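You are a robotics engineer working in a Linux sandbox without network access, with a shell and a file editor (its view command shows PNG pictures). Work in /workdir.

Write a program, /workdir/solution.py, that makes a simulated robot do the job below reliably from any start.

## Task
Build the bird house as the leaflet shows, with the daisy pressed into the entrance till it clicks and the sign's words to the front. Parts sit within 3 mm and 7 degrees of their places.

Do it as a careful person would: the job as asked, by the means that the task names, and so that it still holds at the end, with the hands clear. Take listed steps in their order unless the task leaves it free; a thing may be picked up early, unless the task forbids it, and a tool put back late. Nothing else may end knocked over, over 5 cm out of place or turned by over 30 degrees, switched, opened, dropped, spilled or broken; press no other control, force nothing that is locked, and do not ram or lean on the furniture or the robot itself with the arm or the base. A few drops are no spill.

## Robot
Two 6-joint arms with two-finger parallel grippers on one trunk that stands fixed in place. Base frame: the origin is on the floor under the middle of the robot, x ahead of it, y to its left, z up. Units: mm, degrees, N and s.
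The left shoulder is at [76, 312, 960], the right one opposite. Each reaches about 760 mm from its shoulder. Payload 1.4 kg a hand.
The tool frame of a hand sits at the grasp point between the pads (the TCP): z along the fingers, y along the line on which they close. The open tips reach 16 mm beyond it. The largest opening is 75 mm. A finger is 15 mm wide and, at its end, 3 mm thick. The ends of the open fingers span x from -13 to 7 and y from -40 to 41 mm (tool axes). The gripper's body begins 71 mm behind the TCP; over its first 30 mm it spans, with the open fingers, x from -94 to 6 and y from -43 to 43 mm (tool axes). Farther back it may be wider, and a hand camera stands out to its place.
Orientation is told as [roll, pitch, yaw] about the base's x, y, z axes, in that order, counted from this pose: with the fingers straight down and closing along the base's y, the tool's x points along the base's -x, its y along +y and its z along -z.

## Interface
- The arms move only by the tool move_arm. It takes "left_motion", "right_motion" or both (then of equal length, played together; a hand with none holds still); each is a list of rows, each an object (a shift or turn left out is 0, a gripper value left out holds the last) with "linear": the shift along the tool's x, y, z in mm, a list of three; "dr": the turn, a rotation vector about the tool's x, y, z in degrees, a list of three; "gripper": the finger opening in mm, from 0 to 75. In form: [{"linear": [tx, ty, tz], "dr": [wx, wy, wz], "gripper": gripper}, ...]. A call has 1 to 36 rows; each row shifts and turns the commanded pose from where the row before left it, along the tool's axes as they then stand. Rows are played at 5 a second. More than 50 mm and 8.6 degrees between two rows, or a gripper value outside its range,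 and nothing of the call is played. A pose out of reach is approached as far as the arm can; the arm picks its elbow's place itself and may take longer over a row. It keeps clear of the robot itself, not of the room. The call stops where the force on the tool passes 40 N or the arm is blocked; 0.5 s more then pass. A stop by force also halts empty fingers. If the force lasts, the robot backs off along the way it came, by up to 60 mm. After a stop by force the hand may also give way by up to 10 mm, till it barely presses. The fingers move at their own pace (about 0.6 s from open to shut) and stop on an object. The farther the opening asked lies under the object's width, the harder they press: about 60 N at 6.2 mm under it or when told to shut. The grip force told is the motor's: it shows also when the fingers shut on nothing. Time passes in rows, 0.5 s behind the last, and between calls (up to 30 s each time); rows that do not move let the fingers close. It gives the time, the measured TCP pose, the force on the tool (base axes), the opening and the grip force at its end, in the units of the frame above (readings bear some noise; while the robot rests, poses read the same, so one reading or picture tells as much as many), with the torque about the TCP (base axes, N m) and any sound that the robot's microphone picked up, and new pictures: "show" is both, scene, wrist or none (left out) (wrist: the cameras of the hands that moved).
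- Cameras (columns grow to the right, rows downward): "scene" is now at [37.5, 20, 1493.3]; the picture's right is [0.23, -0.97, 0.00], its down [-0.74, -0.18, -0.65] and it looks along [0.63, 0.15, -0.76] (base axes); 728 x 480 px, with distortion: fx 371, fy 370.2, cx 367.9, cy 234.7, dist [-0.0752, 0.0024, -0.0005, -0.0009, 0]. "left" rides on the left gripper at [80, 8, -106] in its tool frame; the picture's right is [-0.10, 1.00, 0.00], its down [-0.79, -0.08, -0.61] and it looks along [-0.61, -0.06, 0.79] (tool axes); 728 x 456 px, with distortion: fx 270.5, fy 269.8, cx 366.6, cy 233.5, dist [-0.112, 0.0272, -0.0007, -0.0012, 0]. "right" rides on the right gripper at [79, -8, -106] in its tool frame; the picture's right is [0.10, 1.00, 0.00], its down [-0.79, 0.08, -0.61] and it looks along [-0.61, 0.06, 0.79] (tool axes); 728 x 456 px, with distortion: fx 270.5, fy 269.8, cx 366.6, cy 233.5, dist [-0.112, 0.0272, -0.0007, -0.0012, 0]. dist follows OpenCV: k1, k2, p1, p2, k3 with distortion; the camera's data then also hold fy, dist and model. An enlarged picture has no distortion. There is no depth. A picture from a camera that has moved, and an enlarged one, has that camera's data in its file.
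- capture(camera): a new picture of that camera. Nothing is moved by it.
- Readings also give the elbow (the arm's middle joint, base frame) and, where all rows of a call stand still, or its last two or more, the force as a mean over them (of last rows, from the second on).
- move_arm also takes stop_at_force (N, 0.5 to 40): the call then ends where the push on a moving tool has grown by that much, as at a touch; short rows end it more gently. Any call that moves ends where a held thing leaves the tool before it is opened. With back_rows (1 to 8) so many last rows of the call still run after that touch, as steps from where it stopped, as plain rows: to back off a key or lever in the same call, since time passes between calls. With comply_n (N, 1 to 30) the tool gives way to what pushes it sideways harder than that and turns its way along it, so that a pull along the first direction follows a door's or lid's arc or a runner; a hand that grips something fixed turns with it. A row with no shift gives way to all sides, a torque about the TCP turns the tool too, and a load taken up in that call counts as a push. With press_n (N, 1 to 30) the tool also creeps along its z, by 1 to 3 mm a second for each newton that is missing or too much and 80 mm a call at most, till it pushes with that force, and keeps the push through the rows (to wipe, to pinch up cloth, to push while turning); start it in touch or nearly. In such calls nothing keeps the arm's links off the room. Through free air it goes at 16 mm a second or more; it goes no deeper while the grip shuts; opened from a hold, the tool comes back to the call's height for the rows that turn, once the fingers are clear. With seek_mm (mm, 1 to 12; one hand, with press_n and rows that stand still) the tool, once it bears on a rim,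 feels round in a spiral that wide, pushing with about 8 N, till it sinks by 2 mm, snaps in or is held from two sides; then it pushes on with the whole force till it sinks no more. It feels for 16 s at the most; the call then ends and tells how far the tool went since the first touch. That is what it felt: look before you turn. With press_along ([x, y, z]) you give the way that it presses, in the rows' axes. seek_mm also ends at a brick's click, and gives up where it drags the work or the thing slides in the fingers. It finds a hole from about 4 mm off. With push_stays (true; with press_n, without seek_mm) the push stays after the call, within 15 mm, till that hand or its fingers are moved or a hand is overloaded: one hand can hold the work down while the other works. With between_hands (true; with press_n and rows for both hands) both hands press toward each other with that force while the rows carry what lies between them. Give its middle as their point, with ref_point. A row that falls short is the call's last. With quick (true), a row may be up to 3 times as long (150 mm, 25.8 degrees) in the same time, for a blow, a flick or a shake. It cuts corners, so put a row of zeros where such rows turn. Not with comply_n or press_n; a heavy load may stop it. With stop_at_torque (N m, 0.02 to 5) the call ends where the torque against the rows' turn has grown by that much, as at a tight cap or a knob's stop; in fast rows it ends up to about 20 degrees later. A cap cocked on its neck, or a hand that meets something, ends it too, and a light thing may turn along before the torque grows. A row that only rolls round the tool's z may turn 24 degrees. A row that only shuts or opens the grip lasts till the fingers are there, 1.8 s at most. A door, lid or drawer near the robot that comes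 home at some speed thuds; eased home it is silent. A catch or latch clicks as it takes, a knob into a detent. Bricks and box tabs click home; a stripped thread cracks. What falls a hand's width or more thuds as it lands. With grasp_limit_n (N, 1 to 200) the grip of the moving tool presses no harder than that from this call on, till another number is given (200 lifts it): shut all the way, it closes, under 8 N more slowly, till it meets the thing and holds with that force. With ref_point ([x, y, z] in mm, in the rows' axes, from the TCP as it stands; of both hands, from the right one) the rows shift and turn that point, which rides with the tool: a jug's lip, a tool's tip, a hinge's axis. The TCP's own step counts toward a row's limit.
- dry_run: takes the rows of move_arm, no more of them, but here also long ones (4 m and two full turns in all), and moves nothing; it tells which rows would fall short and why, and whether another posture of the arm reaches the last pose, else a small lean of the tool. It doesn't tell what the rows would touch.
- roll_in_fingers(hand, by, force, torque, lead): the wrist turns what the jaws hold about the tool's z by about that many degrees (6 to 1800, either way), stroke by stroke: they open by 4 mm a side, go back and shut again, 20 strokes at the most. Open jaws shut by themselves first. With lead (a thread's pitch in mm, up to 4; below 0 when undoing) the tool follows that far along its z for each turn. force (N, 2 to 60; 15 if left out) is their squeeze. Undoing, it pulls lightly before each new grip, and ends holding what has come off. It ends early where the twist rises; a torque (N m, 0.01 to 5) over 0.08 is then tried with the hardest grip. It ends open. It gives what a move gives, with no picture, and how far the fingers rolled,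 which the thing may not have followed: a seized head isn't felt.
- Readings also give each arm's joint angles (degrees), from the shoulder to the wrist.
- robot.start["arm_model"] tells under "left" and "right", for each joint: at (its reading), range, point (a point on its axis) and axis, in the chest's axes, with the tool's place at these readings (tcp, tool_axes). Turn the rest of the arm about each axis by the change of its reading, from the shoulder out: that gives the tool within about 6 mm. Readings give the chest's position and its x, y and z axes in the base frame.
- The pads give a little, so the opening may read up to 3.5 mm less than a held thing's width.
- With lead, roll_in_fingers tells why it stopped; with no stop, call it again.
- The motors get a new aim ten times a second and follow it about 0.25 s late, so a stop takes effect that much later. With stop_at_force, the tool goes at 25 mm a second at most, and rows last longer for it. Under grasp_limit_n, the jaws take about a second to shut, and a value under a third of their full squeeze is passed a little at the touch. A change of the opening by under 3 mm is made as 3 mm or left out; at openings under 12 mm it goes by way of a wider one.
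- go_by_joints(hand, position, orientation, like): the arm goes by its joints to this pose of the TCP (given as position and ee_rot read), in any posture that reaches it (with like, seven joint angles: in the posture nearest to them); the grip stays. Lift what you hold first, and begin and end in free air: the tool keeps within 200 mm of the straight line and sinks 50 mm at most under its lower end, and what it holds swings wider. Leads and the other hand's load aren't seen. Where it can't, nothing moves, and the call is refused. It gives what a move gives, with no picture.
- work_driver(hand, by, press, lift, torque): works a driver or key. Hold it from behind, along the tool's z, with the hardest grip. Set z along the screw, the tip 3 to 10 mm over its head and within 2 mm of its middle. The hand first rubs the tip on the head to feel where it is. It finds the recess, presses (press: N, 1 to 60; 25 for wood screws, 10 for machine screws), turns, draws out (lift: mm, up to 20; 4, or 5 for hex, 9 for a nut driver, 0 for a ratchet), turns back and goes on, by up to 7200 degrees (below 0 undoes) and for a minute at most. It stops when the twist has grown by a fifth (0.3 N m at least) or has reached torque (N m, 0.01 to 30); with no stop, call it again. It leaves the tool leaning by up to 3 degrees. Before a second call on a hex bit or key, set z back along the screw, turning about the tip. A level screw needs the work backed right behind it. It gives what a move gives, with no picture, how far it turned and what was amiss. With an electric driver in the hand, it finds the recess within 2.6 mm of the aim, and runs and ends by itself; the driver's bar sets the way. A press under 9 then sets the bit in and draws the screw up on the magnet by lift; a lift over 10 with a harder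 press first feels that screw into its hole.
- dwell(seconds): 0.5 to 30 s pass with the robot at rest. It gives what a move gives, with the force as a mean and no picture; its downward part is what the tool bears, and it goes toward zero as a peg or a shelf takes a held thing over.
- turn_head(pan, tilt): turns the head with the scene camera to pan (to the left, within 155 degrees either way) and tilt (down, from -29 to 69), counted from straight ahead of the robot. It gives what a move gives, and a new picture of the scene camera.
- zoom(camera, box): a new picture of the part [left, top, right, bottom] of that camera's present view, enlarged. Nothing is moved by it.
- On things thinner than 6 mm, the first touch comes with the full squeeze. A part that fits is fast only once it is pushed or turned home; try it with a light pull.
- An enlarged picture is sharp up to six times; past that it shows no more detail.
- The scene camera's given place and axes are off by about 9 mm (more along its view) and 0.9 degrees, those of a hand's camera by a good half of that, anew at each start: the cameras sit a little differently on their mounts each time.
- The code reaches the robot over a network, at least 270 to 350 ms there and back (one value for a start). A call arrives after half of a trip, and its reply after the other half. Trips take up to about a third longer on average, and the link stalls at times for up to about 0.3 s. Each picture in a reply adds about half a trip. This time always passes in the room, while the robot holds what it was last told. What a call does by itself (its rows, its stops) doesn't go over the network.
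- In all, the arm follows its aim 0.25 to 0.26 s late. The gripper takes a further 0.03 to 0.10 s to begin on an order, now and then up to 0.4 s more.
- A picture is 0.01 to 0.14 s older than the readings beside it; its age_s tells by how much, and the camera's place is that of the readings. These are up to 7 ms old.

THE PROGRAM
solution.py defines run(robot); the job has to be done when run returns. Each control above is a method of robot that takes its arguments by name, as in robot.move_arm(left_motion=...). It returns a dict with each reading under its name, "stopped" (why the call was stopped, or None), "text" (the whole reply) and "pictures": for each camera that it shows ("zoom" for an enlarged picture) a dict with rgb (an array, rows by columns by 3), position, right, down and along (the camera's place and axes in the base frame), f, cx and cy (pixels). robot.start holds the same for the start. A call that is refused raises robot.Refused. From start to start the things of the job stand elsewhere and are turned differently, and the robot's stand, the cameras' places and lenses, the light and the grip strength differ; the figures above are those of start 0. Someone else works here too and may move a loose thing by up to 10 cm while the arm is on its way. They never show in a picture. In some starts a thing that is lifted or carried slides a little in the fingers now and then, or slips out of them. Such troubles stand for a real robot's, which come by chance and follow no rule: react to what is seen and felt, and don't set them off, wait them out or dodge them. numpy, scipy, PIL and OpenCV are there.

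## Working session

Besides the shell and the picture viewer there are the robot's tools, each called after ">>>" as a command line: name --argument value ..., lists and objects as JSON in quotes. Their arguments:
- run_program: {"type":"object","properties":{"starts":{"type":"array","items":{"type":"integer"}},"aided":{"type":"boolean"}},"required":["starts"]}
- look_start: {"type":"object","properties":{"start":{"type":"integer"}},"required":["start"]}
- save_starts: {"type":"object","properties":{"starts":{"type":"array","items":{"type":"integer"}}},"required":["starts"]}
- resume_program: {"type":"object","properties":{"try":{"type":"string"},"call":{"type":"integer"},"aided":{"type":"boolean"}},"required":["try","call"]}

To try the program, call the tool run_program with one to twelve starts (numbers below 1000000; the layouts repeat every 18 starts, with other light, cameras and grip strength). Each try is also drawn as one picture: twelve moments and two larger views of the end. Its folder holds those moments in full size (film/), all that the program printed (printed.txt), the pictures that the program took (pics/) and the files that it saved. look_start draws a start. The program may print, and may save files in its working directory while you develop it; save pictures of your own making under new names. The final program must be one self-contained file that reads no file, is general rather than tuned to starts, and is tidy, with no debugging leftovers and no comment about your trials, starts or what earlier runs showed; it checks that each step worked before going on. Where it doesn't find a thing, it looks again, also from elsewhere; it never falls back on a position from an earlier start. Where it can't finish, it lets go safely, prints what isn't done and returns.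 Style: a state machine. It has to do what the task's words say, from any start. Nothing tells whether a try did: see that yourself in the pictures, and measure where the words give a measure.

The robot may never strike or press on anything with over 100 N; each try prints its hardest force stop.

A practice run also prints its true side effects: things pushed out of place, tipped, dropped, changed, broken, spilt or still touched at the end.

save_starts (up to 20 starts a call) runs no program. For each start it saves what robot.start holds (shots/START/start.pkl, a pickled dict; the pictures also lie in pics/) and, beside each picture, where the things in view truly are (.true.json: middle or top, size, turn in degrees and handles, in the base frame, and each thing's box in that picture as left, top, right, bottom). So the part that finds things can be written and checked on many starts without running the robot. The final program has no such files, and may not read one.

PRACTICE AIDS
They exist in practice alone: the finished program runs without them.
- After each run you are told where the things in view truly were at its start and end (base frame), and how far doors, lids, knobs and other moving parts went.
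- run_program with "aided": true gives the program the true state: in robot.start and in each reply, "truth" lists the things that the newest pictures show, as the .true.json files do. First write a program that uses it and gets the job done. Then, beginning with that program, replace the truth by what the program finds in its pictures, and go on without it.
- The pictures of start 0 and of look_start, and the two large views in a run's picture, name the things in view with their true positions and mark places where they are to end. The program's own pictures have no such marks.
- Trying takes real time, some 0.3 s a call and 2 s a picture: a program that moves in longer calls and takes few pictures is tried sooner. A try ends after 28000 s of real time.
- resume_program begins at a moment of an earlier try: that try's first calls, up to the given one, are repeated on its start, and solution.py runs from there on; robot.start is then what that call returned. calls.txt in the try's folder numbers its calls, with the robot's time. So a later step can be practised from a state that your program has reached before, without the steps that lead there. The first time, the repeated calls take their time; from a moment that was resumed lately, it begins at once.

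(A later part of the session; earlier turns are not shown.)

```bash
cd /workdir && cat src/c_parts.py src/e_plan.py
```

```text
# ---------------------------------------------------------------- the kit
# Each part has x to its right and y to its back, and its origin where it bears on what carries it.

def mirrored(half):
    """A whole outline from its right half, which is listed from the bottom up."""
    return list(half) + [(-x, z) for x, z in half[::-1] if x]


def peg(width, thick, length):
    return slab(mirrored([(width / 2 - 0.8, -length), (width / 2, 2.5 - length), (width / 2, 0)]), thick)


def on_faces(outline, thick):
    return [mark(outline, side * thick / 2, UPRIGHT) for side in (-1, 1)]


POST_HOLES = [(42, 64), (-42, 64), (42, -20), (-42, -20)]
PLATE = Shape([block(200, 160, -16, 0)],
              [mark(rectangle(13, 13, x, y), 0) for x, y in POST_HOLES]
              + [mark(rectangle(41, 5, x, -68), 0) for x in (-60, 60)] + [mark(rectangle(9, 5, -73.5, -46), 0)]
              + [mark(oval(24, 13, x, y, 20), 0) for x, y in ((2, -38), (-2, -54), (2, -70))])

POST_SIDE = np.array([(10, -10, 0), (10, -2.6, 0), (5.7, -2.6, 0), (5.7, 2.6, 0), (10, 2.6, 0)])
POST = Shape([Prism(np.concatenate([apply(turn(Z * 90 * k), POST_SIDE)[:, :2] for k in range(4)]), 0, 100),
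              peg(12, 12, 11)], (), 2.5)
WALL = Shape([slab(mirrored([(34, 0), (35.5, 3), (35.5, 97), (34, 100)]), 4)], (), 2.5)
GABLE_OUTLINE = mirrored([(34, 0), (35.5, 3), (35.5, 119), (0, 154)])
GABLE = Shape([slab(GABLE_OUTLINE, 4)], (), 2.5)
ENTRANCE_HEIGHT = 84
ENTRANCE = Shape([slab(GABLE_OUTLINE, 4)],
                 [rim for size in (25, 28, 39) for rim in on_faces(oval(size, size, 0, ENTRANCE_HEIGHT), 4)], 2.5)
PICKET = np.array(mirrored([(5, 0), (5, 33), (0, 40)]))
FENCE = Shape([slab(PICKET + (x, 0), 5) for x in (-24, -8, 8, 24)]
              + [block(64, 4, low, low + 7) for low in (0, 20)] + [peg(40, 4, 11)], (), 1.5)
SIGN = Shape([peg(8, 4, 11.5), block(15, 11, 0, 4), block(12, 4, 4, 46), slab(oval(48, 32, 0, 60), 6)], (), 1.5)
BIRD = Shape([Prism(oval(4, 4, corners=16), -11.5, -10), Prism(oval(6, 6, corners=16), -10, 0),
              Prism(oval(12, 12, corners=16), 0, 3.6, fillet=0.3), slab(oval(30, 22, 0, 13.9), 14, fillet=2),
              slab(oval(14, 14, 11.4, 26.7), 12, fillet=1.2),
              slab([(17.5, 24.1), (25.5, 26.5), (17.5, 29.3)], 4, fillet=0.3),
              slab([(-12.4, 12.9), (-7.4, 20.1), (-23.2, 31.3), (-28.3, 24.1)], 6, fillet=0.8)],
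             on_faces(oval(2.4, 2.4, 12.9, 28.6, 8), 12), 1.2)
PETAL = oval(16, 12.4, 19.3, 0, 16)
DAISY = Shape([Prism(ring(24, 17), -9, 0), Prism(ring(30, 17), 0, 15)]
              + [Prism(PETAL, 0, 3, turn(Z * 45 * k)) for k in range(8)], (), 1.5)
ROOF_SLOPE = [(0, 0), (66, -66), (69.5, -62.5), (3.5, 3.5)]
ROOF = Shape([slab(ROOF_SLOPE, 120), slab([(-x, z) for x, z in ROOF_SLOPE[::-1]], 120), block(14, 122, 2, 26),
              block(12, 78, -17.5, -4)], [mark(rectangle(6.7, 6.7), 26)])

BOARD = Shape([block(280, 300, -6, 0)], (), 6)
TABLE_TOP, BOARD_TOP, PLATE_TOP = 750.0, 756.0, 766.0

# Colours, as the two contrasts of View.tones less those of the table.
LAWN, BROWN, GREEN, WHITE = (0.47, 0.17), (-0.39, 0.32), (0.2, 0.14), (0.03, -0.09)
PINK, BLUE, YELLOW = (-0.3, 0.0), (0.6, -0.5), (-0.22, 0.8)


@dataclasses.dataclass(eq=False)
class Grasp:
    """The hand's pose in a part's frame, and the part's width between the fingers; low ones touch the table."""
    hand: np.ndarray
    width: float
    tilt: float = 0.0
    cost: float = 0.0
    low: bool = False

    def shortfall(self, sink):
        """How far short of home the part has to be let go, because the fingers would meet its guides."""
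        tips = apply(self.hand, [(-6, 0, 16), (6, 0, 16)])[:, 2].min()
        return max(0.0, sink + 3 - tips) if self.width > 66 else 0.0


def grasps(point, closing, width, depth=6.0, cost=0.0, turns=(0, 180), tilts=range(-120, 121, 10)):
    """Ways for the hand to hold a point of a part, at many tilts; closing is the heading of the closing line."""
    return [Grasp(tool_pose(point, closing - 90 + flip, tilt) @ shift(0, 0, -depth), width, tilt, cost)
            for flip in turns for tilt in tilts]


def tip_grasps(point, width, thick, cost, turns=(0, 180), spare=1.7):
    """Ways to hold a lying part across its width with the fingers' corners, which stay so far above its lower face."""
    found = []
    for flip, side, slant in itertools.product(turns, (-1, 1), range(-50, 51, 10)):
        tilt, down = side * (90 - slant), apply(turn(Z * (flip - 90)), side * X)
        hand = tool_pose(point, flip - 90, tilt) @ shift(side * 3.5 * np.sign(slant), 0, -13.5)
        lowest = ((apply(hand, [(-6, 0, 16), (6, 0, 16)]) - point) @ down).max()
        found.append(Grasp(shift(down * (thick / 2 - spare - lowest)) @ hand, width, tilt, cost, spare < 2))
    return found


def grasps_along(heights, width, thick, turns=(0, 180), spare=1.7):
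    return [grasp for z in heights for grasp in tip_grasps((0, 0, z), width, thick, 5 + spare / 7, turns, spare)]


def grasps_across(spans, thick):
    """Ways to hold a lying part between pairs of points (x, z) of its outline."""
    found = []
    for a, b in spans:
        (x, z), (wide, high) = np.add(a, b) / 2, np.subtract(b, a)
        span = shift(x, 0, z) @ turn(Y * np.degrees(np.arctan2(-high, wide)))
        found += [dataclasses.replace(grasp, hand=span @ grasp.hand)
                  for grasp in tip_grasps((0, 0, 0), np.hypot(wide, high), thick, 5)]
    return found


def ranked(holds, tilt, leeway=30):
    """The grasps, with a cost for straying from a tilt, best first."""
    return sorted((dataclasses.replace(g, cost=g.cost + (abs(g.tilt - tilt) / leeway) ** 1.5) for g in holds),
                  key=lambda g: g.cost)


def hull(*solids):
    return Shape(solids, (), 9)


def lying(height, middle, sides=(90, -90)):
    """A part's poses on its faces, about the point of the table under its middle."""
    return [shift(0, 0, height) @ turn(X * side) @ shift(0, 0, -middle) for side in sides]


class Kind:
    """A kind of part.

    shape, solid: its look and its rough solid. patch: the piece of it that has the colour.
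    twins: in how many turns about its z it is the same. rests: its poses on a flat top.
    mouth: its points that first meet its place, sink mm before it is home. slack: how far these may be off in x and y.
    wobble: how far it may sit off its place (mm and degrees). push: the most force with which it is put in.
    holds: its grasps. tilt: the hand's tilt that suits it best. rolls: whether it may roll between the fingers.
    rough: more grasps, by which it can be got out of an awkward spot where it lies.
    """

    def __init__(self, name, shape, solid, colour, twins, rests, mouth, sink, slack, wobble, holds, tilt=25,
                 patch=None, rolls=False, push=8, rough=()):
        self.rolls, self.push, self.rough = rolls, push, list(rough)
        self.name, self.shape, self.solid, self.colour, self.rests = name, shape, solid, colour, rests
        self.mouth, self.sink, self.slack, self.wobble = np.array(mouth, float), sink, np.array(slack), wobble
        self.twins = [turn(Z * 360 * k / twins) for k in range(twins)]
        self.grasps = ranked(holds, tilt)
        self.balls = np.c_[solid.points, np.zeros(len(solid.points))]
        self.patch = solid if patch is None else hull(*shape.solids[patch])


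PEG_WOBBLE, PANEL_WOBBLE = (0.5, 0.5, 0.5, 1, 1, 3), (0.8, 0.6, 0.5, 1, 0.8, 1)
PANEL_MOUTH = [(-34, 0, 0), (34, 0, 0)]
GABLE_SOLID = hull(slab(mirrored([(35.5, 0), (35.5, 119), (0, 154)]), 4))


def gable_grasps(turns):
    return (grasps((0, 0, 112), 0, 71, 9, 0, turns) + grasps((0, 0, 126), 90, 4, 6, 4, turns)
            + grasps((0, 0, 112), 90, 4, 6, 4.2, turns) + tip_grasps((0, 0, 112), 71, 4, 4, turns))


A_POST = Kind("post", POST, hull(block(20, 20, 0, 100), block(12, 12, -11, 0)), WHITE, 4,
              lying(10, 50, (90,)) + [shift(0, 0, 11)], [(0, 0, -11)], 11, (0.5, 0.5), PEG_WOBBLE,
              grasps((0, 0, 80), 90, 20, 3, turns=(0,)) + grasps((0, 0, 80), 90, 20, 11, 2, (0,)),
              rough=[g for spare in (4, 14) for g in grasps_along(range(8, 95, 14), 20, 20, (0,), spare)])
A_WALL = Kind("side wall", WALL, hull(block(71, 4, 0, 100)), GREEN, 2,
              lying(2, 50, (90,)), PANEL_MOUTH, 100, (1.3, 0.45), PANEL_WOBBLE,
              grasps((0, 0, 90), 0, 71, 9, 0, (0,), range(-60, 61, 5)) + grasps((0, 0, 82), 90, 4, 6, 4, (0,))
              + grasps((0, 0, 89), 90, 4, 6, 4.4, (0,)) + grasps((-12, 0, 87), 90, 4, 6, 4.8)
              + tip_grasps((0, 0, 85), 71, 4, 4, (0,)), push=4, rough=grasps_along(range(10, 95, 14), 71, 4, (0,)))
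A_GABLE = Kind("plain gable", GABLE, GABLE_SOLID, GREEN, 2,
               lying(2, 70, (90,)), PANEL_MOUTH, 100, (1.3, 0.45), PANEL_WOBBLE, gable_grasps((0,)), push=4,
               rough=grasps_along(range(10, 110, 14), 71, 4, (0,)))
AN_ENTRANCE = Kind("entrance gable", ENTRANCE, GABLE_SOLID, GREEN, 1,
                   lying(2, 70), PANEL_MOUTH, 100, (1.3, 0.45), PANEL_WOBBLE, gable_grasps((0, 180)), push=4,
                   rough=grasps_along(range(10, 110, 14), 71, 4))
A_DAISY = Kind("daisy", DAISY, hull(Prism(oval(24, 24, corners=8), -9, 0), Prism(oval(55, 55, corners=12), 0, 2),
                                    Prism(oval(30, 30, corners=24), 0, 15)), YELLOW, 8,
               [shift(0, 0, 9), shift(0, 0, 15) @ turn(X * 180)], [(0, 0, -9)], 9, (0.5, 0.5), PEG_WOBBLE,
               [g for closing in (0, 15, 30) for g in grasps((0, 0, 9.7), closing, 30, 12, turns=(0,))], 0,
               slice(1, 2), True)
A_SIGN = Kind("sign", SIGN, hull(block(8, 4, -11.5, 0), block(15, 11, 0, 4), block(12, 4, 4, 46),
                                 slab(oval(48, 32, 0, 60, 12), 6)), PINK, 1,
              lying(4.3, 35), [(0, 0, -11.5)], 11.5, (0.7, 0.4), PEG_WOBBLE,
              grasps((0, 0, 60), 90, 6, 6, 1) + grasps((-12, 0, 63), 90, 6, 6, 1.2) + grasps((0, 0, 60), 0, 48, 5)
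              + tip_grasps((0, 0, 60), 48, 6, 4), patch=slice(3, 4), rough=grasps_along((16, 30), 12, 7))
A_FENCE = Kind("fence", FENCE, hull(block(64, 5, 0, 27), block(58, 5, 27, 40), block(40, 4, -11, 0)), WHITE, 2,
               lying(2.5, 15, (90,)), [(-19, 0, -11), (19, 0, -11)], 11, (0.7, 0.4), (0.5, 0.5, 0.5, 2, 0.5, 1),
               grasps((0, 0, 24), 90, 5, 6, 0.5, (0,)) + grasps((0, 0, 23.5), 0, 64, 7, 0, (0,), range(-60, 61, 5))
               + [g for x in (12, 22) for g in grasps((x, 0, 26), 90, 5, 8, 0.5 + x / 40)]
               + tip_grasps((0, 0, 23.5), 64, 5, 4, (0,)), rough=grasps_along((3.5,), 64, 5, (0,)))
A_ROOF = Kind("roof", ROOF, hull(*ROOF.solids), WHITE, 2,
              [shift(0, 0, 66)], [(0, -39, -17.5), (0, 39, -17.5)], 17.5, (2.0, 0.7), (1, 1, 1, 1.5, 2, 1.5),
              grasps((0, 0, 13), 0, 14, 11, turns=(0,)), push=0)
A_BIRD = Kind("bird", BIRD, hull(block(6, 6, -11, 0), block(12, 12, 0, 4), slab(oval(30, 21, 0, 14, 8), 14),
                                 block(14, 12, 20, 34, 12), block(53, 6, 22, 30, -1)), BLUE, 1,
              [shift(0, 0, 11.5)] + lying(7, 14), [(0, 0, -11.5)], 11.5, (0.5, 0.5), (0.5, 0.5, 0.5, 2, 2, 4),
              grasps((0, 0, 15), 90, 14, 8) + grasps((0, 0, 17), 90, 14, 8, 0.5, tilts=(-55, -45, -35, 35, 45, 55))
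              + grasps((-1.2, 0, 25.5), 0, 53, 7, 1.0) + tip_grasps((-1.2, 0, 25.5), 53, 14, 2),
              patch=slice(3, 7), rolls=True, push=0,
              rough=grasps_across([((-3.5, -10.5), (26.5, 26)), ((1, -12), (11.5, 33.7)), ((0.5, -12), (-23.2, 31.3)),
                                   ((13.3, 8.8), (-26.5, 27))], 14))
PANELS = (A_WALL, A_GABLE, AN_ENTRANCE)
CROWN = (A_ROOF, A_BIRD)  # these sway along the ridge with the loose gables that carry them

# Grasps of parts that are built in: to steady the gable, and to set the roof or a post right.
STEADYING = ranked(grasps((0, 0, 131), 90, 4), 70, 15)
RIGHTING = {A_ROOF: ranked(grasps((0, -38, 15), 0, 14, 11), 25), A_POST: A_POST.grasps}

# The leaflet's steps: each part, its place on the plate, and the earlier steps whose parts guide it there.
Step = collections.namedtuple("Step", "kind slot guides")
STEPS = [Step(A_POST, shift(x, y, 0), ()) for x, y in POST_HOLES] + [
    Step(A_WALL, standing(42, 22, 0, 90), (2, 0)), Step(A_WALL, standing(-42, 22, 0, 90), (3, 1)),
    Step(A_GABLE, shift(0, 64, 0), (1, 0)), Step(AN_ENTRANCE, shift(0, -20, 0), (3, 2)),
    Step(A_DAISY, shift(0, -22, ENTRANCE_HEIGHT) @ UPRIGHT, (7,)), Step(A_SIGN, shift(-73.5, -46, 0), ()),
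    Step(A_FENCE, shift(-60, -68, 0), ()), Step(A_FENCE, shift(60, -68, 0), ()),
    Step(A_ROOF, shift(0, 22, 154), (7, 6)), Step(A_BIRD, shift(0, 22, 180), (12,))]
ROOF_STEP = 12

# The holders on the two boards: the part that each carries, its place, its hole's width and depth, and its height.
HOLDERS = {"left": [(A_POST, (x, -110, 12), (13, 13, 12)) for x in (105, 35, -35, -105)]
           + [(A_WALL, (x, -20, 0), (73, 5, 20)) for x in (65, -65)]
           + [(A_GABLE, (-65, 90, 0), (73, 5, 20)), (AN_ENTRANCE, (65, 90, 0), (73, 5, 20))],
           "right": [(A_SIGN, (95, -30, 12), (9, 5, 12)), (A_BIRD, (100, 85, 12), (6.4, 6.4, 12))]
           + [(A_FENCE, (x, -110, 12), (41, 5, 12)) for x in (-85, 15)]}


def holder(place, size):
    (x, y, _), (w, d, h) = place, size
    return Shape([block(w + 12, d + 12, 0, h, x, y)],
                 [mark(rectangle(w, d, x, y), h), mark(rectangle(w + 12.2, d + 12.2, x, y), 0.1)], 1.5)


def board(holders):
    shapes = [holder(place, size) for _, place, size in holders]
    return Shape(BOARD.solids + [shape.solids[0] for shape in shapes], sum((shape.marks for shape in shapes), []), 5)


BOARDS = {side: board(holders) for side, holders in HOLDERS.items()}


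# ---------------------------------------------------------------- planning clear moves

def finger_balls():
    """Small balls (x, y, z, radius) over both faces of the finger that closes from +y."""
    rows = []
    for z in (16, 12, 7, 1, -6, -14, -23, -33, -45, -57):
        back = np.interp(z, (-55, -33, 16), (-88, -52, -6))
        thick = np.interp(z, (-60, -46, -12, 16), (24, 22, 7.7, 2.5))
        margin = np.interp(z, (-50, 16), (3, 1))
        for x in np.linspace(back, 6, 3 + int((6 - back) / 14)):
            rows += [(x, 0, z, 1), (x, thick, z, margin)]
    return np.array(rows)


FINGER_BALLS = finger_balls()
TABLE = hull(block(2000, 2400, 700, TABLE_TOP, 800)), np.eye(4)
STAND = hull(block(*2 * STAND_CORNER[:2], 600, STAND_CORNER[2]))
# The leaflet on its stand, the nail lamp and the plants, from the middle between the two boards.
CUSHION = np.sign(oval(2, 2, corners=16)) * np.abs(oval(2, 2, corners=16)) ** 0.5
SCENERY = hull(Prism([(190, TABLE_TOP), (420, TABLE_TOP), (300, 1040)], -220, 230, UPRIGHT),
               Prism(CUSHION * (93, 106) + (146, -578), TABLE_TOP, 795),
               Prism(CUSHION * (83, 90) + (148, -578), 795, 843),
               block(400, 900, TABLE_TOP, 1050, 540, -700))


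def hand_balls(opening):
    finger = FINGER_BALLS + (0, opening / 2, 0, 0)
    return np.concatenate([finger, finger * (1, -1, 1, 1), BODY_BALLS])


def arm_balls(arm, joints, balls):
    """The hand's balls and those of the forearm, for rows of joint readings."""
    return with_forearm(balls, *arm.forward(np.reshape(joints, (-1, 6)))[:2])


class Room:
    """What stands in the way: shapes at their poses, and the balls of the other arm."""

    FAR = 36.0

    def __init__(self, things, balls=None):
        self.solids, self.balls = [(solid, inv(pose)) for shape, pose in things for solid in shape.solids], balls

    def gap(self, balls):
        """For each row of balls the least distance to anything."""
        flat = balls.reshape(-1, 4)
        gap = np.full(len(flat), self.FAR)
        reach = flat[:, 3:] + self.FAR
        for solid, back in self.solids:
            p = apply(solid.back @ back, flat[:, :3])
            near = (p + reach > (*solid.outline.min(0), solid.low)) & (p - reach < (*solid.outline.max(0), solid.high))
            near = np.flatnonzero(near.all(1))
            if len(near):
                gap[near] = np.minimum(gap[near], solid.depth(apply(back, flat[near, :3])) - flat[near, 3])
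        if self.balls is not None:
            for ball in self.balls:
                gap = np.minimum(gap, norm(flat[:, :3] - ball[:3]) - flat[:, 3] - ball[3])
        return gap.reshape(balls.shape[:-1]).min(-1)


def route(arm, goal, room, balls, margin):
    """True poses that lead the hand clear to the goal, by way of raised postures where needed; or None."""
    (end,), (slack,) = arm.solve([goal])
    ends = np.array([arm.joints, end])
    end_gaps, end_places = room.gap(arm_balls(arm, ends, balls)), arm.forward(ends)[0][:, :3, 3]
    if slack < margin / 6 or end_gaps[1] < -4:
        return None
    legs, least_slack = {}, min(arm.chain.room(ends).min(), 2) - 1

    def leg(a, b):
        if (a, b) not in legs:
            steps = int(np.abs(np.subtract(a, b) * (3, 3, 2, 1.5, 1.5, 1)).max() / 7) + 2
            joints = np.linspace(a, b, steps)
            away = norm(arm.forward(joints)[0][:, None, :3, 3] - end_places)
            needed = np.minimum(margin, (end_gaps - 1.5 + 0.15 * away).min(1))
            free = arm.chain.room(joints).min() > least_slack
            legs[a, b] = joints[1:] if free and (room.gap(arm_balls(arm, joints, balls)) >= needed).all() else None
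        return legs[a, b]

    def climbs(joints):
        """Chains of postures that lead up from one, straight at first or not, each with its cost."""
        (lifted,), (room_left,) = arm.solve(shift(0, 0, 50) @ arm.forward(joints[None])[0])
        for cost, chain in [(0, [joints]), (12, [joints, lifted])][:1 + (room_left > 2)]:
            yield cost, list(map(tuple, chain))
            for lift, fold in itertools.product((4, 9, 15, 24, 35), (0, 18)):
                yield cost + lift + fold, list(map(tuple, chain + [arm.chain.raised(chain[-1], lift, fold)]))

    for _, stations in sorted((a + b, up + down[::-1]) for (a, up), (b, down) in itertools.product(*map(climbs, ends))):
        pairs = list(zip(stations, stations[1:]))
        if all(leg(*pair) is not None for pair in sorted(pairs, key=lambda pair: norm(np.subtract(*pair)))):
            return [pose for pair in pairs for pose in arm.forward(leg(*pair))[0]][:-1] + [goal]
    return None


Way = collections.namedtuple("Way", "cost part back")
Plan = collections.namedtuple("Plan", "cost arm grasp pick place goal")
PICK_PLAY, PLACE_PLAY, RISE, HOVER = 14, 8, 35, 18


def opening_for(grasp, play):
    return min(75, grasp.width + play)


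def backs(hand, length=45.0):
    """The shifts by which an open hand may leave a part: along its fingers, more upward, or straight up."""
    return [unit(up * Z - hand[:3, 2]) * length for up in (0, 1.5, 50)]


def shows_mouth(arm, kind, grasp):
    """Whether the hand's camera sees the mouth of a part that is held so, and what is beyond it."""
    return arm.sees(grasp.hand, kind.mouth).all() and arm.sees(grasp.hand, kind.mouth - 20 * Z).any()


@functools.cache
def usable_grasps(arm, kind, rough=False):
    """The grasps at which the open hand is clear of the part itself; but for the rough ones, those to put it in by."""
    own = Room([(kind.solid, np.eye(4))])
    chosen = kind.grasps + kind.rough if rough else [g for g in kind.grasps if shows_mouth(arm, kind, g)]
    return [g for g in chosen if own.gap(placed(hand_balls(opening_for(g, PICK_PLAY)), g.hand))[0] > 0]


def screened(arm, kind, grasp, part, room):
    """Whether things hide the mouth of a part at this pose from the camera of the hand that holds it."""
    eye = (part @ grasp.hand @ arm.mount)[:3, 3]
    lines = [np.linspace((*point, 4), (*eye, 4), 24)[2:] for point in apply(part, kind.mouth)]
    return (room.gap(np.array(lines)) < 0).all()


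def ways(arm, kind, chosen, pose, out, room, play, twins=None, sink=0):
    """For each chosen grasp that works with the part at this pose, its best Way.

    The shift out frees the part. With sink, the part is to be put in that deep there.
    """
    options = [(grasp, pose @ twin) for grasp in chosen for twin in twins or kind.twins
               if (pose @ twin @ grasp.hand)[2, 2] < 0.4]
    if not options:
        return {}
    hands = np.array([shift(0, 0, 2 * grasp.low) @ part @ shift(0, 0, grasp.shortfall(sink)) @ grasp.hand
                      for grasp, part in options])
    joints, slack = arm.solve(hands)
    clear = (slack > 3) & (room.gap(arm_balls(arm, joints, BODY_BALLS)) > 0.5)
    options, hands = list(itertools.compress(options, clear)), hands[clear]
    if not options:
        return {}
    stations = np.array([[hand] + [shift(out * share) @ part @ grasp.hand for share in (0.5, 1)]
                         + [shift(back * share) @ hand for back in backs(hand) for share in (0.3, 0.6, 1)]
                         for (grasp, part), hand in zip(options, hands)])
    joints, slack = arm.solve(stations.reshape(-1, 4, 4))
    found = {}
    for (grasp, part), hand, joints, slack in zip(options, hands, joints.reshape(-1, 12, 6), slack.reshape(-1, 12)):
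        if slack[:3].min() < 3:
            continue
        balls = arm_balls(arm, joints, hand_balls(opening_for(grasp, play)))
        gap = room.gap(balls)
        gap[3:][Room([(kind.solid, part)]).gap(balls[3:]) <= 0] = 0
        blind = 3 if sink and screened(arm, kind, grasp, part @ shift(0, 0, sink + 4), room) else 0
        for n, back in enumerate(backs(hand)):
            used = [0, 1, 2, 3 + 3 * n, 4 + 3 * n, 5 + 3 * n]
            if slack[used].min() > 3 and gap[used].min() > 0.5:
                cost = blind + 8 / slack[used].min() + 4 / (1 + gap[used].min()) + 0.3 * abs(n - (grasp.width > 66))
                if grasp not in found or cost < found[grasp].cost:
                    found[grasp] = Way(cost, part, back)
    return found


def pick_ways(arm, part, chosen, room):
    """The ways in which the arm can take a part; of a part that it holds, the one in which it has it."""
    if part.held:
        return {arm.present_grasp(): Way(0, None, None)} if arm.part is part else {}
    return ways(arm, part.kind, chosen, part.pose, part.out, room, PICK_PLAY)


def place_ways(arm, kind, chosen, goal, room, play=PLACE_PLAY):
    chosen = [grasp for grasp in chosen if not goal.sink or shows_mouth(arm, kind, grasp)]
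    return ways(arm, kind, chosen, goal.pose, goal.out, room, play, sink=goal.sink)


def best_plan(arm, picks, places, goal):
    return min((Plan(grasp.cost + picks[grasp].cost + places[grasp].cost + goal.cost, arm, grasp, picks[grasp],
                     places[grasp], goal) for grasp in picks if grasp in places), key=cost_of, default=None)


def cost_of(option):
    return np.inf if option is None else option.cost


def direct_plan(arms, part, goal, room):
    """The best way to take a part to its goal with one grasp; or None."""
    best = None
    for arm in arms:
        usable = usable_grasps(arm, part.kind)
        for first in range(0, 1 if part.held else len(usable), 16):
            if cost_of(best) < usable[first].cost + goal.cost + 1:
                break
            picks = pick_ways(arm, part, usable[first:first + 16], room)
            best = min(best, best_plan(arm, picks, place_ways(arm, part.kind, picks, goal, room), goal), key=cost_of)
    return best


def detour_plan(arms, part, goal, stops, room):
    """The first leg of a way to the goal on which the part is put down and taken anew, once or twice; or None."""
    def at(place, play):
        return {arm: place_ways(arm, part.kind, usable_grasps(arm, part.kind), place, room, play) for arm in arms}

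    def leg(picks, places, end):
        return min((best_plan(arm, picks[arm], places[arm], end) for arm in arms), key=cost_of)

    picks = {arm: pick_ways(arm, part, usable_grasps(arm, part.kind, True), room) for arm in arms}
    at_goal = at(goal, PLACE_PLAY)
    if not any(picks.values()) or not any(at_goal.values()):
        return None
    at_stops = [at(stop, PICK_PLAY) for stop in stops]
    firsts = [leg(picks, {arm: place_ways(arm, part.kind, picks[arm], stop, room) for arm in arms}, stop)
              for stop in stops]
    onward = [cost_of(leg(found, at_goal, goal)) for found in at_stops]
    totals = np.add(list(map(cost_of, firsts)), onward)
    if not np.isfinite(totals).any():
        totals = np.array([first.cost + min([cost_of(leg(found, other, stop)) + cost for stop, other, cost
                                             in zip(stops, at_stops, onward) if cost < np.inf], default=np.inf)
                           if first else np.inf for first, found in zip(firsts, at_stops)])
    return firsts[totals.argmin()]._replace(cost=totals.min()) if np.isfinite(totals).any() else None
```

```bash
cd /workdir && cat sp.sh st.sh mk.sh; ls runs | grep 043; ls runs/043_start229 | head -30; cat runs/043_start229/printed.txt | tail -40
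```

```text
#!/bin/bash
# sp.sh run from to : short spy log
awk -v a=${2:-0} -v b=${3:-99999} '$1!="#"{n=$1} n>=a && n<=b' runs/$1/spy.txt | grep -v -E "^[0-9]+ (capture|zoom)" | sed 's/stopped=None {}//; s/move_arm//; s/_motion//; s/ g=[0-9.]*//; s/[{}'"'"']//g; s/, / /g; s/  */ /g' | cut -c1-${4:-200}
#!/bin/bash
# st.sh RUNPREFIX : states of each start in short
for d in runs/$1*; do echo "== $d: $(grep -E '^# (pick|turn_plate|set_right|Setback|search|stow|give_up|DROP)' $d/spy.txt | sed 's/# //; s/pick //; s/ None//; s/side //; s/ gable//' | tr '\n' ';')"; grep -o "^[0-9]* .*stopped=stopped[^{]*" $d/spy.txt | sed 's/ move_arm.*stopped=/ /'; grep "heard" $d/spy.txt | sed -E "s/^([0-9]+).*'heard': '([^']*)'.*/\1:\2/" | tr '\n' ' '; echo; done
#!/bin/bash
# dev build: [-r run call] [experiment files]   (-r embeds the job's state at that call, for resume_program)
cd /workdir; : > /tmp/resume.py
if [ "$1" = -r ]; then python - $2 $3 > /tmp/resume.py <<'P'
import sys,pickle,base64
S=pickle.load(open(f'runs/{sys.argv[1]}/states.pkl','rb'))[0];k=[k for k in S if k[0]==int(sys.argv[2])][0]
print(f'CALL0={k[0]}\nRESUME=({k[1]!r},{base64.b64encode(S[k])!r})');print(k,file=sys.stderr)
P
shift 3; fi
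cat src/*.py dev/probe.py /tmp/resume.py "$@" dev/spy.py > solution.py; python -m py_compile solution.py
043_start224
043_start225
043_start226
043_start227
043_start228
043_start229
043_start230
043_start231
043_start232
043_start233
043_start234
043_start235
calls.txt
film
film.png
log.pkl
pics
printed.txt
solution.py
spy.txt
states.pkl
vision.txt
Setback: the fence has slid in the fingers.
   at call 607
Setback: the fence sticks on its way in.
   at call 633
Setback: the fence sticks on its way in.
   at call 663
Setback: the fence sticks on its way in.
   at call 692
Setback: the fence sticks on its way in.
   at call 719
Not done: fence, roof, bird.
cpu 216.905129424 calls 818 t 1639.0
```

```bash
cd /workdir && cat src/d_arm.py | sed -n 1,320p; cat dev/ex_bird.py
```

```text
# ---------------------------------------------------------------- arms

JOINTS = [0, 1, 3, 4, 5, 6]
STIFFNESS = np.array([80, 80, 80, 15, 10, 10])  # N m per radian
FINEST = 5.0  # pixels per mm, beyond which no picture is enlarged
STAND_CORNER = np.array([142, 423, 894])
BODY_BALLS = np.array([(x, y, z, 11) for x in np.linspace(-87, -1, 6) for y in np.linspace(-36, 36, 5)
                       for z in (-68, -94)]
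                      + [(-44, 0, -120, 50), (-44, 0, -160, 55), (90, 0, -118, 28), (60, 0, -122, 16),
                         (30, 0, -125, 16)])


def placed(balls, poses):
    """Balls (x, y, z, radius) at each of several poses."""
    poses = np.array(poses).reshape(-1, 4, 4)
    centres = balls[:, :3] @ poses[:, :3, :3].swapaxes(1, 2) + poses[:, None, :3, 3]
    return np.concatenate([centres, np.broadcast_to(balls[:, 3:], centres.shape[:2] + (1,))], 2)


def with_forearm(balls, tools, points):
    """A hand's balls and those of its forearm, for tool poses and the joints' points that go with them."""
    share = np.linspace(0, 1, 5)[:, None]
    forearm = points[:, 2:3] * (1 - share) + points[:, 3:4] * share
    return np.concatenate([placed(balls, tools), np.concatenate([forearm, np.full((len(tools), 5, 1), 52)], 2)], 1)


class Chain:
    """The joints of one arm."""

    def __init__(self, model, chest):
        self.rest = np.array(model["at"])[JOINTS]
        self.range = np.array(model["range"])[JOINTS]
        self.points = np.array(model["point"])[JOINTS] + chest
        self.axes = unit(np.array(model["axis"])[JOINTS])
        self.tool = frame(Rotation.from_matrix(np.array(model["tool_axes"]).T).as_matrix(), model["tcp"] + chest)
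        self.skews = np.array([np.cross(np.eye(3), axis) for axis in self.axes])
        self.squares = self.skews @ self.skews

    def forward(self, joints):
        """Tool poses, and the joints' points and axes, for rows of joint angles."""
        angles = np.radians(joints - self.rest)[..., None, None]
        turns = np.eye(3) + np.sin(angles) * self.skews + (1 - np.cos(angles)) * self.squares
        links = np.tile(np.eye(4), (len(joints), 6, 1, 1))
        links[..., :3, :3] = turns
        links[..., :3, 3] = self.points - np.einsum("njab,jb->nja", turns, self.points)
        for k in range(1, 6):
            links[:, k] = links[:, k - 1] @ links[:, k]
        points = np.einsum("njab,jb->nja", links[..., :3, :3], self.points) + links[..., :3, 3]
        return links[:, 5] @ self.tool, points, np.einsum("njab,jb->nja", links[..., :3, :3], self.axes)

    def solve(self, poses):
        """Joint angles for tool poses, and how far each misses its pose."""
        poses = np.array(poses).reshape(-1, 4, 4)
        side = self.axes[0, 2]
        away = poses[:, :3, 3] - self.points[0]
        heading = np.degrees(np.arctan2(away[:, 1], away[:, 0]))
        twist = wrap(np.degrees(np.arctan2(-poses[:, 0, 1], poses[:, 1, 1])) - heading)
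        joints = np.tile([0.0, 50.0, 75.0, 35.0, 90.0, 0.0], (len(poses), 1))
        joints[:, 0], joints[:, 5] = side * heading, -side * twist
        for _ in range(16):
            tools, points, axes = self.forward(joints)
            miss = np.c_[poses[:, :3, 3] - tools[:, :3, 3],
                         200 * Rotation.from_matrix(poses[:, :3, :3] @ tools[:, :3, :3].swapaxes(1, 2)).as_rotvec()]
            if norm(miss).max() < 0.05:
                break
            slopes = np.concatenate([np.cross(axes, tools[:, None, :3, 3] - points), 200 * axes], 2)
            step = np.degrees(np.linalg.solve(slopes @ slopes.swapaxes(1, 2) + 40 * np.eye(6),
                                              slopes @ miss[..., None]))[..., 0]
            joints += step * np.minimum(1, 25 / (np.abs(step).max(1, keepdims=True) + 1e-9))
        return joints, norm(miss)

    def ends(self, joints):
        """The upper ends of the joints' ways; the wrist's comes earlier the farther the upper arm leans out."""
        return self.range[:, 1] - joints[..., 1:2].clip(0) * (0, 0, 0, 0.19, 0, 0)

    def room(self, joints):
        """What is left to the ends of the joints' ways, to the stretched arm and to the robot's own stand."""
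        balls = with_forearm(BODY_BALLS, *self.forward(joints)[:2])
        to_stand = norm((np.abs(balls[..., :3]) - STAND_CORNER).clip(0)) - balls[..., 3] - 10
        return np.c_[joints - self.range[:, 0], self.ends(joints) - joints, (joints[:, 2] - 15) / 2, to_stand].min(1)

    def raised(self, joints, lift, fold):
        """A higher posture, and with fold one that is nearer to the shoulder."""
        joints = joints + (0, -lift - fold, fold, lift, 0, 0)
        return joints.clip(self.range[:, 0] + 5, self.ends(joints) - 5)


SIDEWAYS = frame(np.array([Y, Z, X]).T)
FINGER_FACE = np.array([(0.6, 14.7), (2.55, 14.7), (7.7, -12.7), (22.15, -46.5), (0.6, -46.5)])
FINGER_MARKS = {side: Shape([], [mark(FINGER_FACE * (side, 1), 6.0, SIDEWAYS)], 1.0) for side in (-1, 1)}
FINGER_PROFILE = np.array([(-0.7, 17), (3.5, 17), (9, -12), (24.5, -47), (26, -62), (1, -62)])
FINGER_BLADE = np.array([(7, 17), (-7, 17), (-52, -33), (-88, -55), (-88, -62), (7, -62)])
FINGERS = {side: Shape([Prism(FINGER_PROFILE * (side, 1), -6, 7, SIDEWAYS), slab(FINGER_BLADE, 4, 1.5 * side)], (), 50)
           for side in (-1, 1)}
PALM = Shape([block(102, 90, -90, -59, -43)], (), 50)


def finger_rim(points):
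    return (points[:, 2] > -45) & ((np.abs(points[:, 1]) > 1) | (points[:, 2] > 14.6))


class Arm:
    """One arm with its hand and camera. It learns where the hand truly is from what that camera sees.

    The unknowns are six joint offsets, six joint gains, a shift of the shoulder and a shift and turn of the tool.
    """

    SPREAD = np.r_[1.3, 1, 1, 3, 3, 3, [0.5] * 6, 12, 12, 4, [2.5] * 3, [0.4] * 3]
    NOISE = np.r_[[0.9] * 3, [0.18] * 3]

    def __init__(self, link, name):
        start = link.robot.start
        self.link, self.name, self.side = link, name, 1 if name == "left" else -1
        self.chain = Chain(start["arm_model"][name], np.array(start["chest position"]))
        self.shoulder = self.chain.points[0]
        self.lens = View(start["pictures"][name])
        self.mount = inv(self.read) @ self.lens.pose
        self.errors, self.covariance = np.zeros(len(self.SPREAD)), np.diag(self.SPREAD ** 2)
        self.aim = self.read

    def reading(self, key):
        return self.link.latest[f"{self.name}_{key}"]

    @property
    def read(self):
        angles = Rotation.from_euler("xyz", self.reading("ee_rot"), degrees=True)
        return frame(angles.as_matrix(), self.reading("position")) @ DOWN

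    @property
    def joints(self):
        return np.array(self.reading("joint angles"))[JOINTS]

    @property
    def gap(self):
        return self.reading("finger_gap")

    @property
    def force(self):
        return np.array(self.reading("force"))

    @property
    def pose(self):
        return self.model(self.read, self.joints, self.errors)

    @property
    def lag(self):
        """Where the aim lies, seen from the hand."""
        return inv(self.read) @ self.aim

    def bent(self, joints, errors):
        return joints + errors[:6] + errors[6:12] * (joints - (0, 40, 70, 50, 90, 0)) / 50

    def model(self, read, joints, errors):
        plain, true = self.chain.forward(np.array([joints, self.bent(joints, errors)]))[0]
        return shift(errors[12:15]) @ true @ inv(plain) @ read @ nudge(errors[15:])

    def forward(self, joints):
        """True tool poses, and the joints' points and axes, for rows of joint readings."""
        tools, points, axes = self.chain.forward(self.bent(joints, self.errors))
        return shift(self.errors[12:15]) @ tools @ nudge(self.errors[15:]), points + self.errors[12:15], axes

    def solve(self, goals):
        """Joint readings for true poses, and for each the room that the arm has left there."""
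        joints, miss = self.chain.solve(shift(-self.errors[12:15]) @ np.array(goals) @ inv(nudge(self.errors[15:])))
        joints = 2 * joints - self.bent(joints, self.errors)
        return joints, np.where(miss < 1, self.chain.room(joints), -20 - miss)

    def reads_for(self, goals):
        """The readings at which the hand is truly at the goals."""
        joints = self.solve(goals)[0]
        return [read @ inv(self.model(read, q, self.errors)) @ goal
                for goal, q, read in zip(goals, joints, self.chain.forward(joints)[0])]

    def strain(self, force):
        """The lead of the aim at which the soft joints exert a force and no twist."""
        joints = self.joints
        tools, points, axes = self.forward(joints[None])
        levers = (tools[0, :3, 3] - points[0]) / 1000
        bend = np.degrees(np.cross(axes[0], levers) @ force / STIFFNESS)
        here, there = self.chain.forward(np.array([joints, joints + bend]))[0]
        return inv(here) @ there

    def learn(self, pose, doubt):
        """Takes in that the hand has been seen at this pose; the doubt scales the noise of that sighting."""
        read, joints = self.read, self.joints
        for _ in range(2):
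            guess = self.model(read, joints, self.errors)
            slopes = np.array([offset(guess, self.model(read, joints, self.errors + step)) / 0.1
                               for step in np.eye(len(self.errors)) * 0.1]).T
            spread = slopes @ self.covariance @ slopes.T + np.diag(2 * (doubt * self.NOISE) ** 2)
            gain = self.covariance @ slopes.T @ np.linalg.inv(spread)
            self.errors = self.errors + gain @ offset(guess, pose)
            self.covariance = self.covariance - gain @ slopes @ self.covariance
        self.covariance += np.diag((0.02 * self.SPREAD) ** 2)

    def cover(self, pose):
        """What of the hand, at a pose, may hide things from a camera."""
        return [(FINGERS[s], pose @ shift(0, s * self.gap / 2, 0)) for s in (-1, 1)] + [(PALM, pose)]

    def sees(self, pose, points):
        """Which points lie in the camera's view while the hand is at a pose."""
        return self.lens.inside(self.lens.pixels(apply(inv(pose @ self.mount), points)), 14)

    def picture(self, points=None, margin=12):
        """A picture, placed in the tool's frame; enlarged so that it holds the points (in that frame) if given."""
        if points is None:
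            view = self.link.capture(self.name)
        else:
            view = self.link.enlarge(self.name, self.lens, apply(inv(self.mount), points), margin)
        view.pose = self.mount
        return view

    def calibrate(self):
        """Finds where the camera sits on the hand, from the outline of the fingers at two openings."""
        items, given = [], self.mount
        for opening in (20, 75):
            self.grip(opening)
            view = self.picture([(6, y, z) for y in (-45, 45) for z in (16, -30)])
            items += [(view, FINGER_MARKS[s], lambda v, at=shift(0, s * self.gap / 2, 0):
                       given @ inv(nudge(v)) @ inv(given) @ at, (), finger_rim) for s in (-1, 1)]
        fit = Fit(items, [5, 5, 8, 0.4, 0.4, 0.4])
        fit.search(grid((11, 0.6), (11, 0.6), (18, 1.5), None, None, None), 2.4).refine((12, 8, 5, 3, 2, 2))
        if fit.support > 0.5:
            self.mount = given @ nudge(fit.value)
        return fit.support > 0.5

    def rows(self, reads, speed):
        """Rows that take the aim through poses, starting and ending gently."""
        poses = [self.aim] + list(reads)
        lengths = [max(norm(d[:3]) / speed, norm(d[3:]) / min(7.5, speed / 3.5), 1e-6)
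                   for d in map(offset, poses[:-1], poses[1:])]
        counts = np.maximum(1, np.ceil(lengths)).astype(int)
        steps = []
        for k, count in enumerate(counts):
            marks = list(np.arange(1, count + 1) / count)
            if k == 0 and lengths[k] > 0.9:
                marks.insert(0, 0.35 / count)
            if k == len(counts) - 1 and lengths[k] > 0.9:
                marks.insert(-1, 1 - 0.3 / count)
            steps += [between(poses[k], poses[k + 1], share) for share in marks]
        return steps

    def motion(self, steps):
        return [{"linear": d[:3].tolist(), "dr": d[3:].tolist()} for d in map(offset, [self.aim] + steps, steps)]

    def play(self, steps, opening=None, **options):
        """Takes the aim through these poses, one to a row where it can. Tells whether nothing stopped it."""
        steps = [between(a, b, (k + 1) / count) for a, b in zip([self.aim] + steps, steps)
                 for count in [1 + int(max(norm(offset(a, b).reshape(2, 3)) / (48, 8.3)))] for k in range(count)]
        for first in range(0, len(steps), 36):
            part = steps[first:first + 36]
            rows = self.motion(part)
            if opening is not None:
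                rows[0]["gripper"] = float(opening)
            reply = self.link.call("move_arm", **{f"{self.name}_motion": rows}, **options)
            cut = reply["stopped"] is not None or "out of reach" in reply["text"]
            self.aim = self.read if cut else part[-1]
            if cut:
                return False
        return True

    def grip(self, opening, **options):
        self.play([self.aim], opening, **options)

    def go(self, *goals, speed=30, lag=np.eye(4), **options):
        """Moves through true poses, allowing for a lag."""
        return self.play(self.rows([read @ lag for read in self.reads_for(goals)], speed), **options)

    def settle(self, goal, within=1.0):
        """Corrects the aim until the hand is at the goal, but does not force it there. Gives what it misses by."""
        wanted, first = self.reads_for([goal])[0], self.aim
        for _ in range(5):
            miss = offset(self.read, wanted)
            aim = self.aim @ nudge(miss * (1.0 if norm(miss[:3]) > 3 else 0.75))
            if norm(miss.reshape(2, 3)).max() < within or norm((aim - first)[:3, 3]) > 9:
                break
            self.play(self.rows([aim], 10))
        return norm((self.read - wanted)[:3, 3])


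class Link:
    """The line to the robot; it keeps the latest readings."""

    def __init__(self, robot):
        self.robot, self.latest = robot, dict(robot.start)

    def call(self, control, **arguments):
        try:
            reply = getattr(self.robot, control)(**arguments)
        except self.robot.Refused as refusal:
            raise Trouble(f"the robot refused a call ({refusal})") from refusal
        if "left_position" in reply:
            self.latest = reply
        return reply

    def capture(self, camera):
        return View(self.call("capture", camera=camera)["pictures"][camera])

    def enlarge(self, camera, lens, points, margin):
        """An enlarged picture that holds the points, which are given in the camera's axes."""
        pixels = lens.pixels(points)
        size = np.array([lens.width, lens.height])
        low, high = (pixels.min(0) - margin).clip(0, size), (pixels.max(0) + margin).clip(0, size)
        finest = lens.focal[0] / max(np.median(points[:, 2]), 100) / FINEST
        half = size * max(((high - low) / size).max(), 1 / 6, finest) / 2
        if half[0] > 0.42 * size[0]:
            return self.capture(camera)
        middle = ((low + high) / 2).clip(half, size - half)
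        box = [int(round(v)) for v in (*(middle - half), *(middle + half))]
        return View(self.call("zoom", camera=camera, box=box)["pictures"]["zoom"])

# dev only: topples the bird on the right board again and again
TOPPLE={'left':3,'rng':None}
_finish=Job.finish
def _topple(s):
    sc=s.scene;bird=sc.built(13)
    if not TOPPLE['left'] or bird is None or sc.open_steps(): return _finish(s)
    if TOPPLE['rng'] is None: TOPPLE['rng']=np.random.default_rng(int(abs(s.link.robot.start['right_position'][0]*1000)))
    U=TOPPLE['rng'].uniform;TOPPLE['left']-=1;print('built; toppling at call',SPY._n)
    pose=sc.pose_of(bird);bird.step,bird.pose,bird.out=None,pose,sc.slot(13).out
    h=s.hands[1];room=h.room(bird);plan=None
    for _ in range(60):
        x,y=U(60,130),U(35,165)
        if np.hypot(x-100,y-85)<35: continue
        goal=Place(sc,'right',standing(x,y,17,U(0,360))@turn(X*U(-1,1)*8+Y*(28 if U()<.5 else -28)),0)
        plan=direct_plan([h],bird,goal,room)
        if plan: break
    if not plan: bird.step=13;return _finish(s)
    s.part,s.plan=bird,plan;h.take(bird,plan);hand=plan.place.part@inv(h.hold)
    h.travel(shift(0,0,35)@hand);h.go(hand,speed=8,lag=h.idle);h.let_go(plan.grasp,plan.place,25)
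    s.fruitless,s.fewest_open=0,1
    for g in A_BIRD.grasps+A_BIRD.rough: g.cost=COST0[id(g)]
    return s.survey
_topple.__name__='finish';Job.finish=_topple
COST0={id(g):g.cost for g in A_BIRD.grasps+A_BIRD.rough}
PATIENCE=14
```

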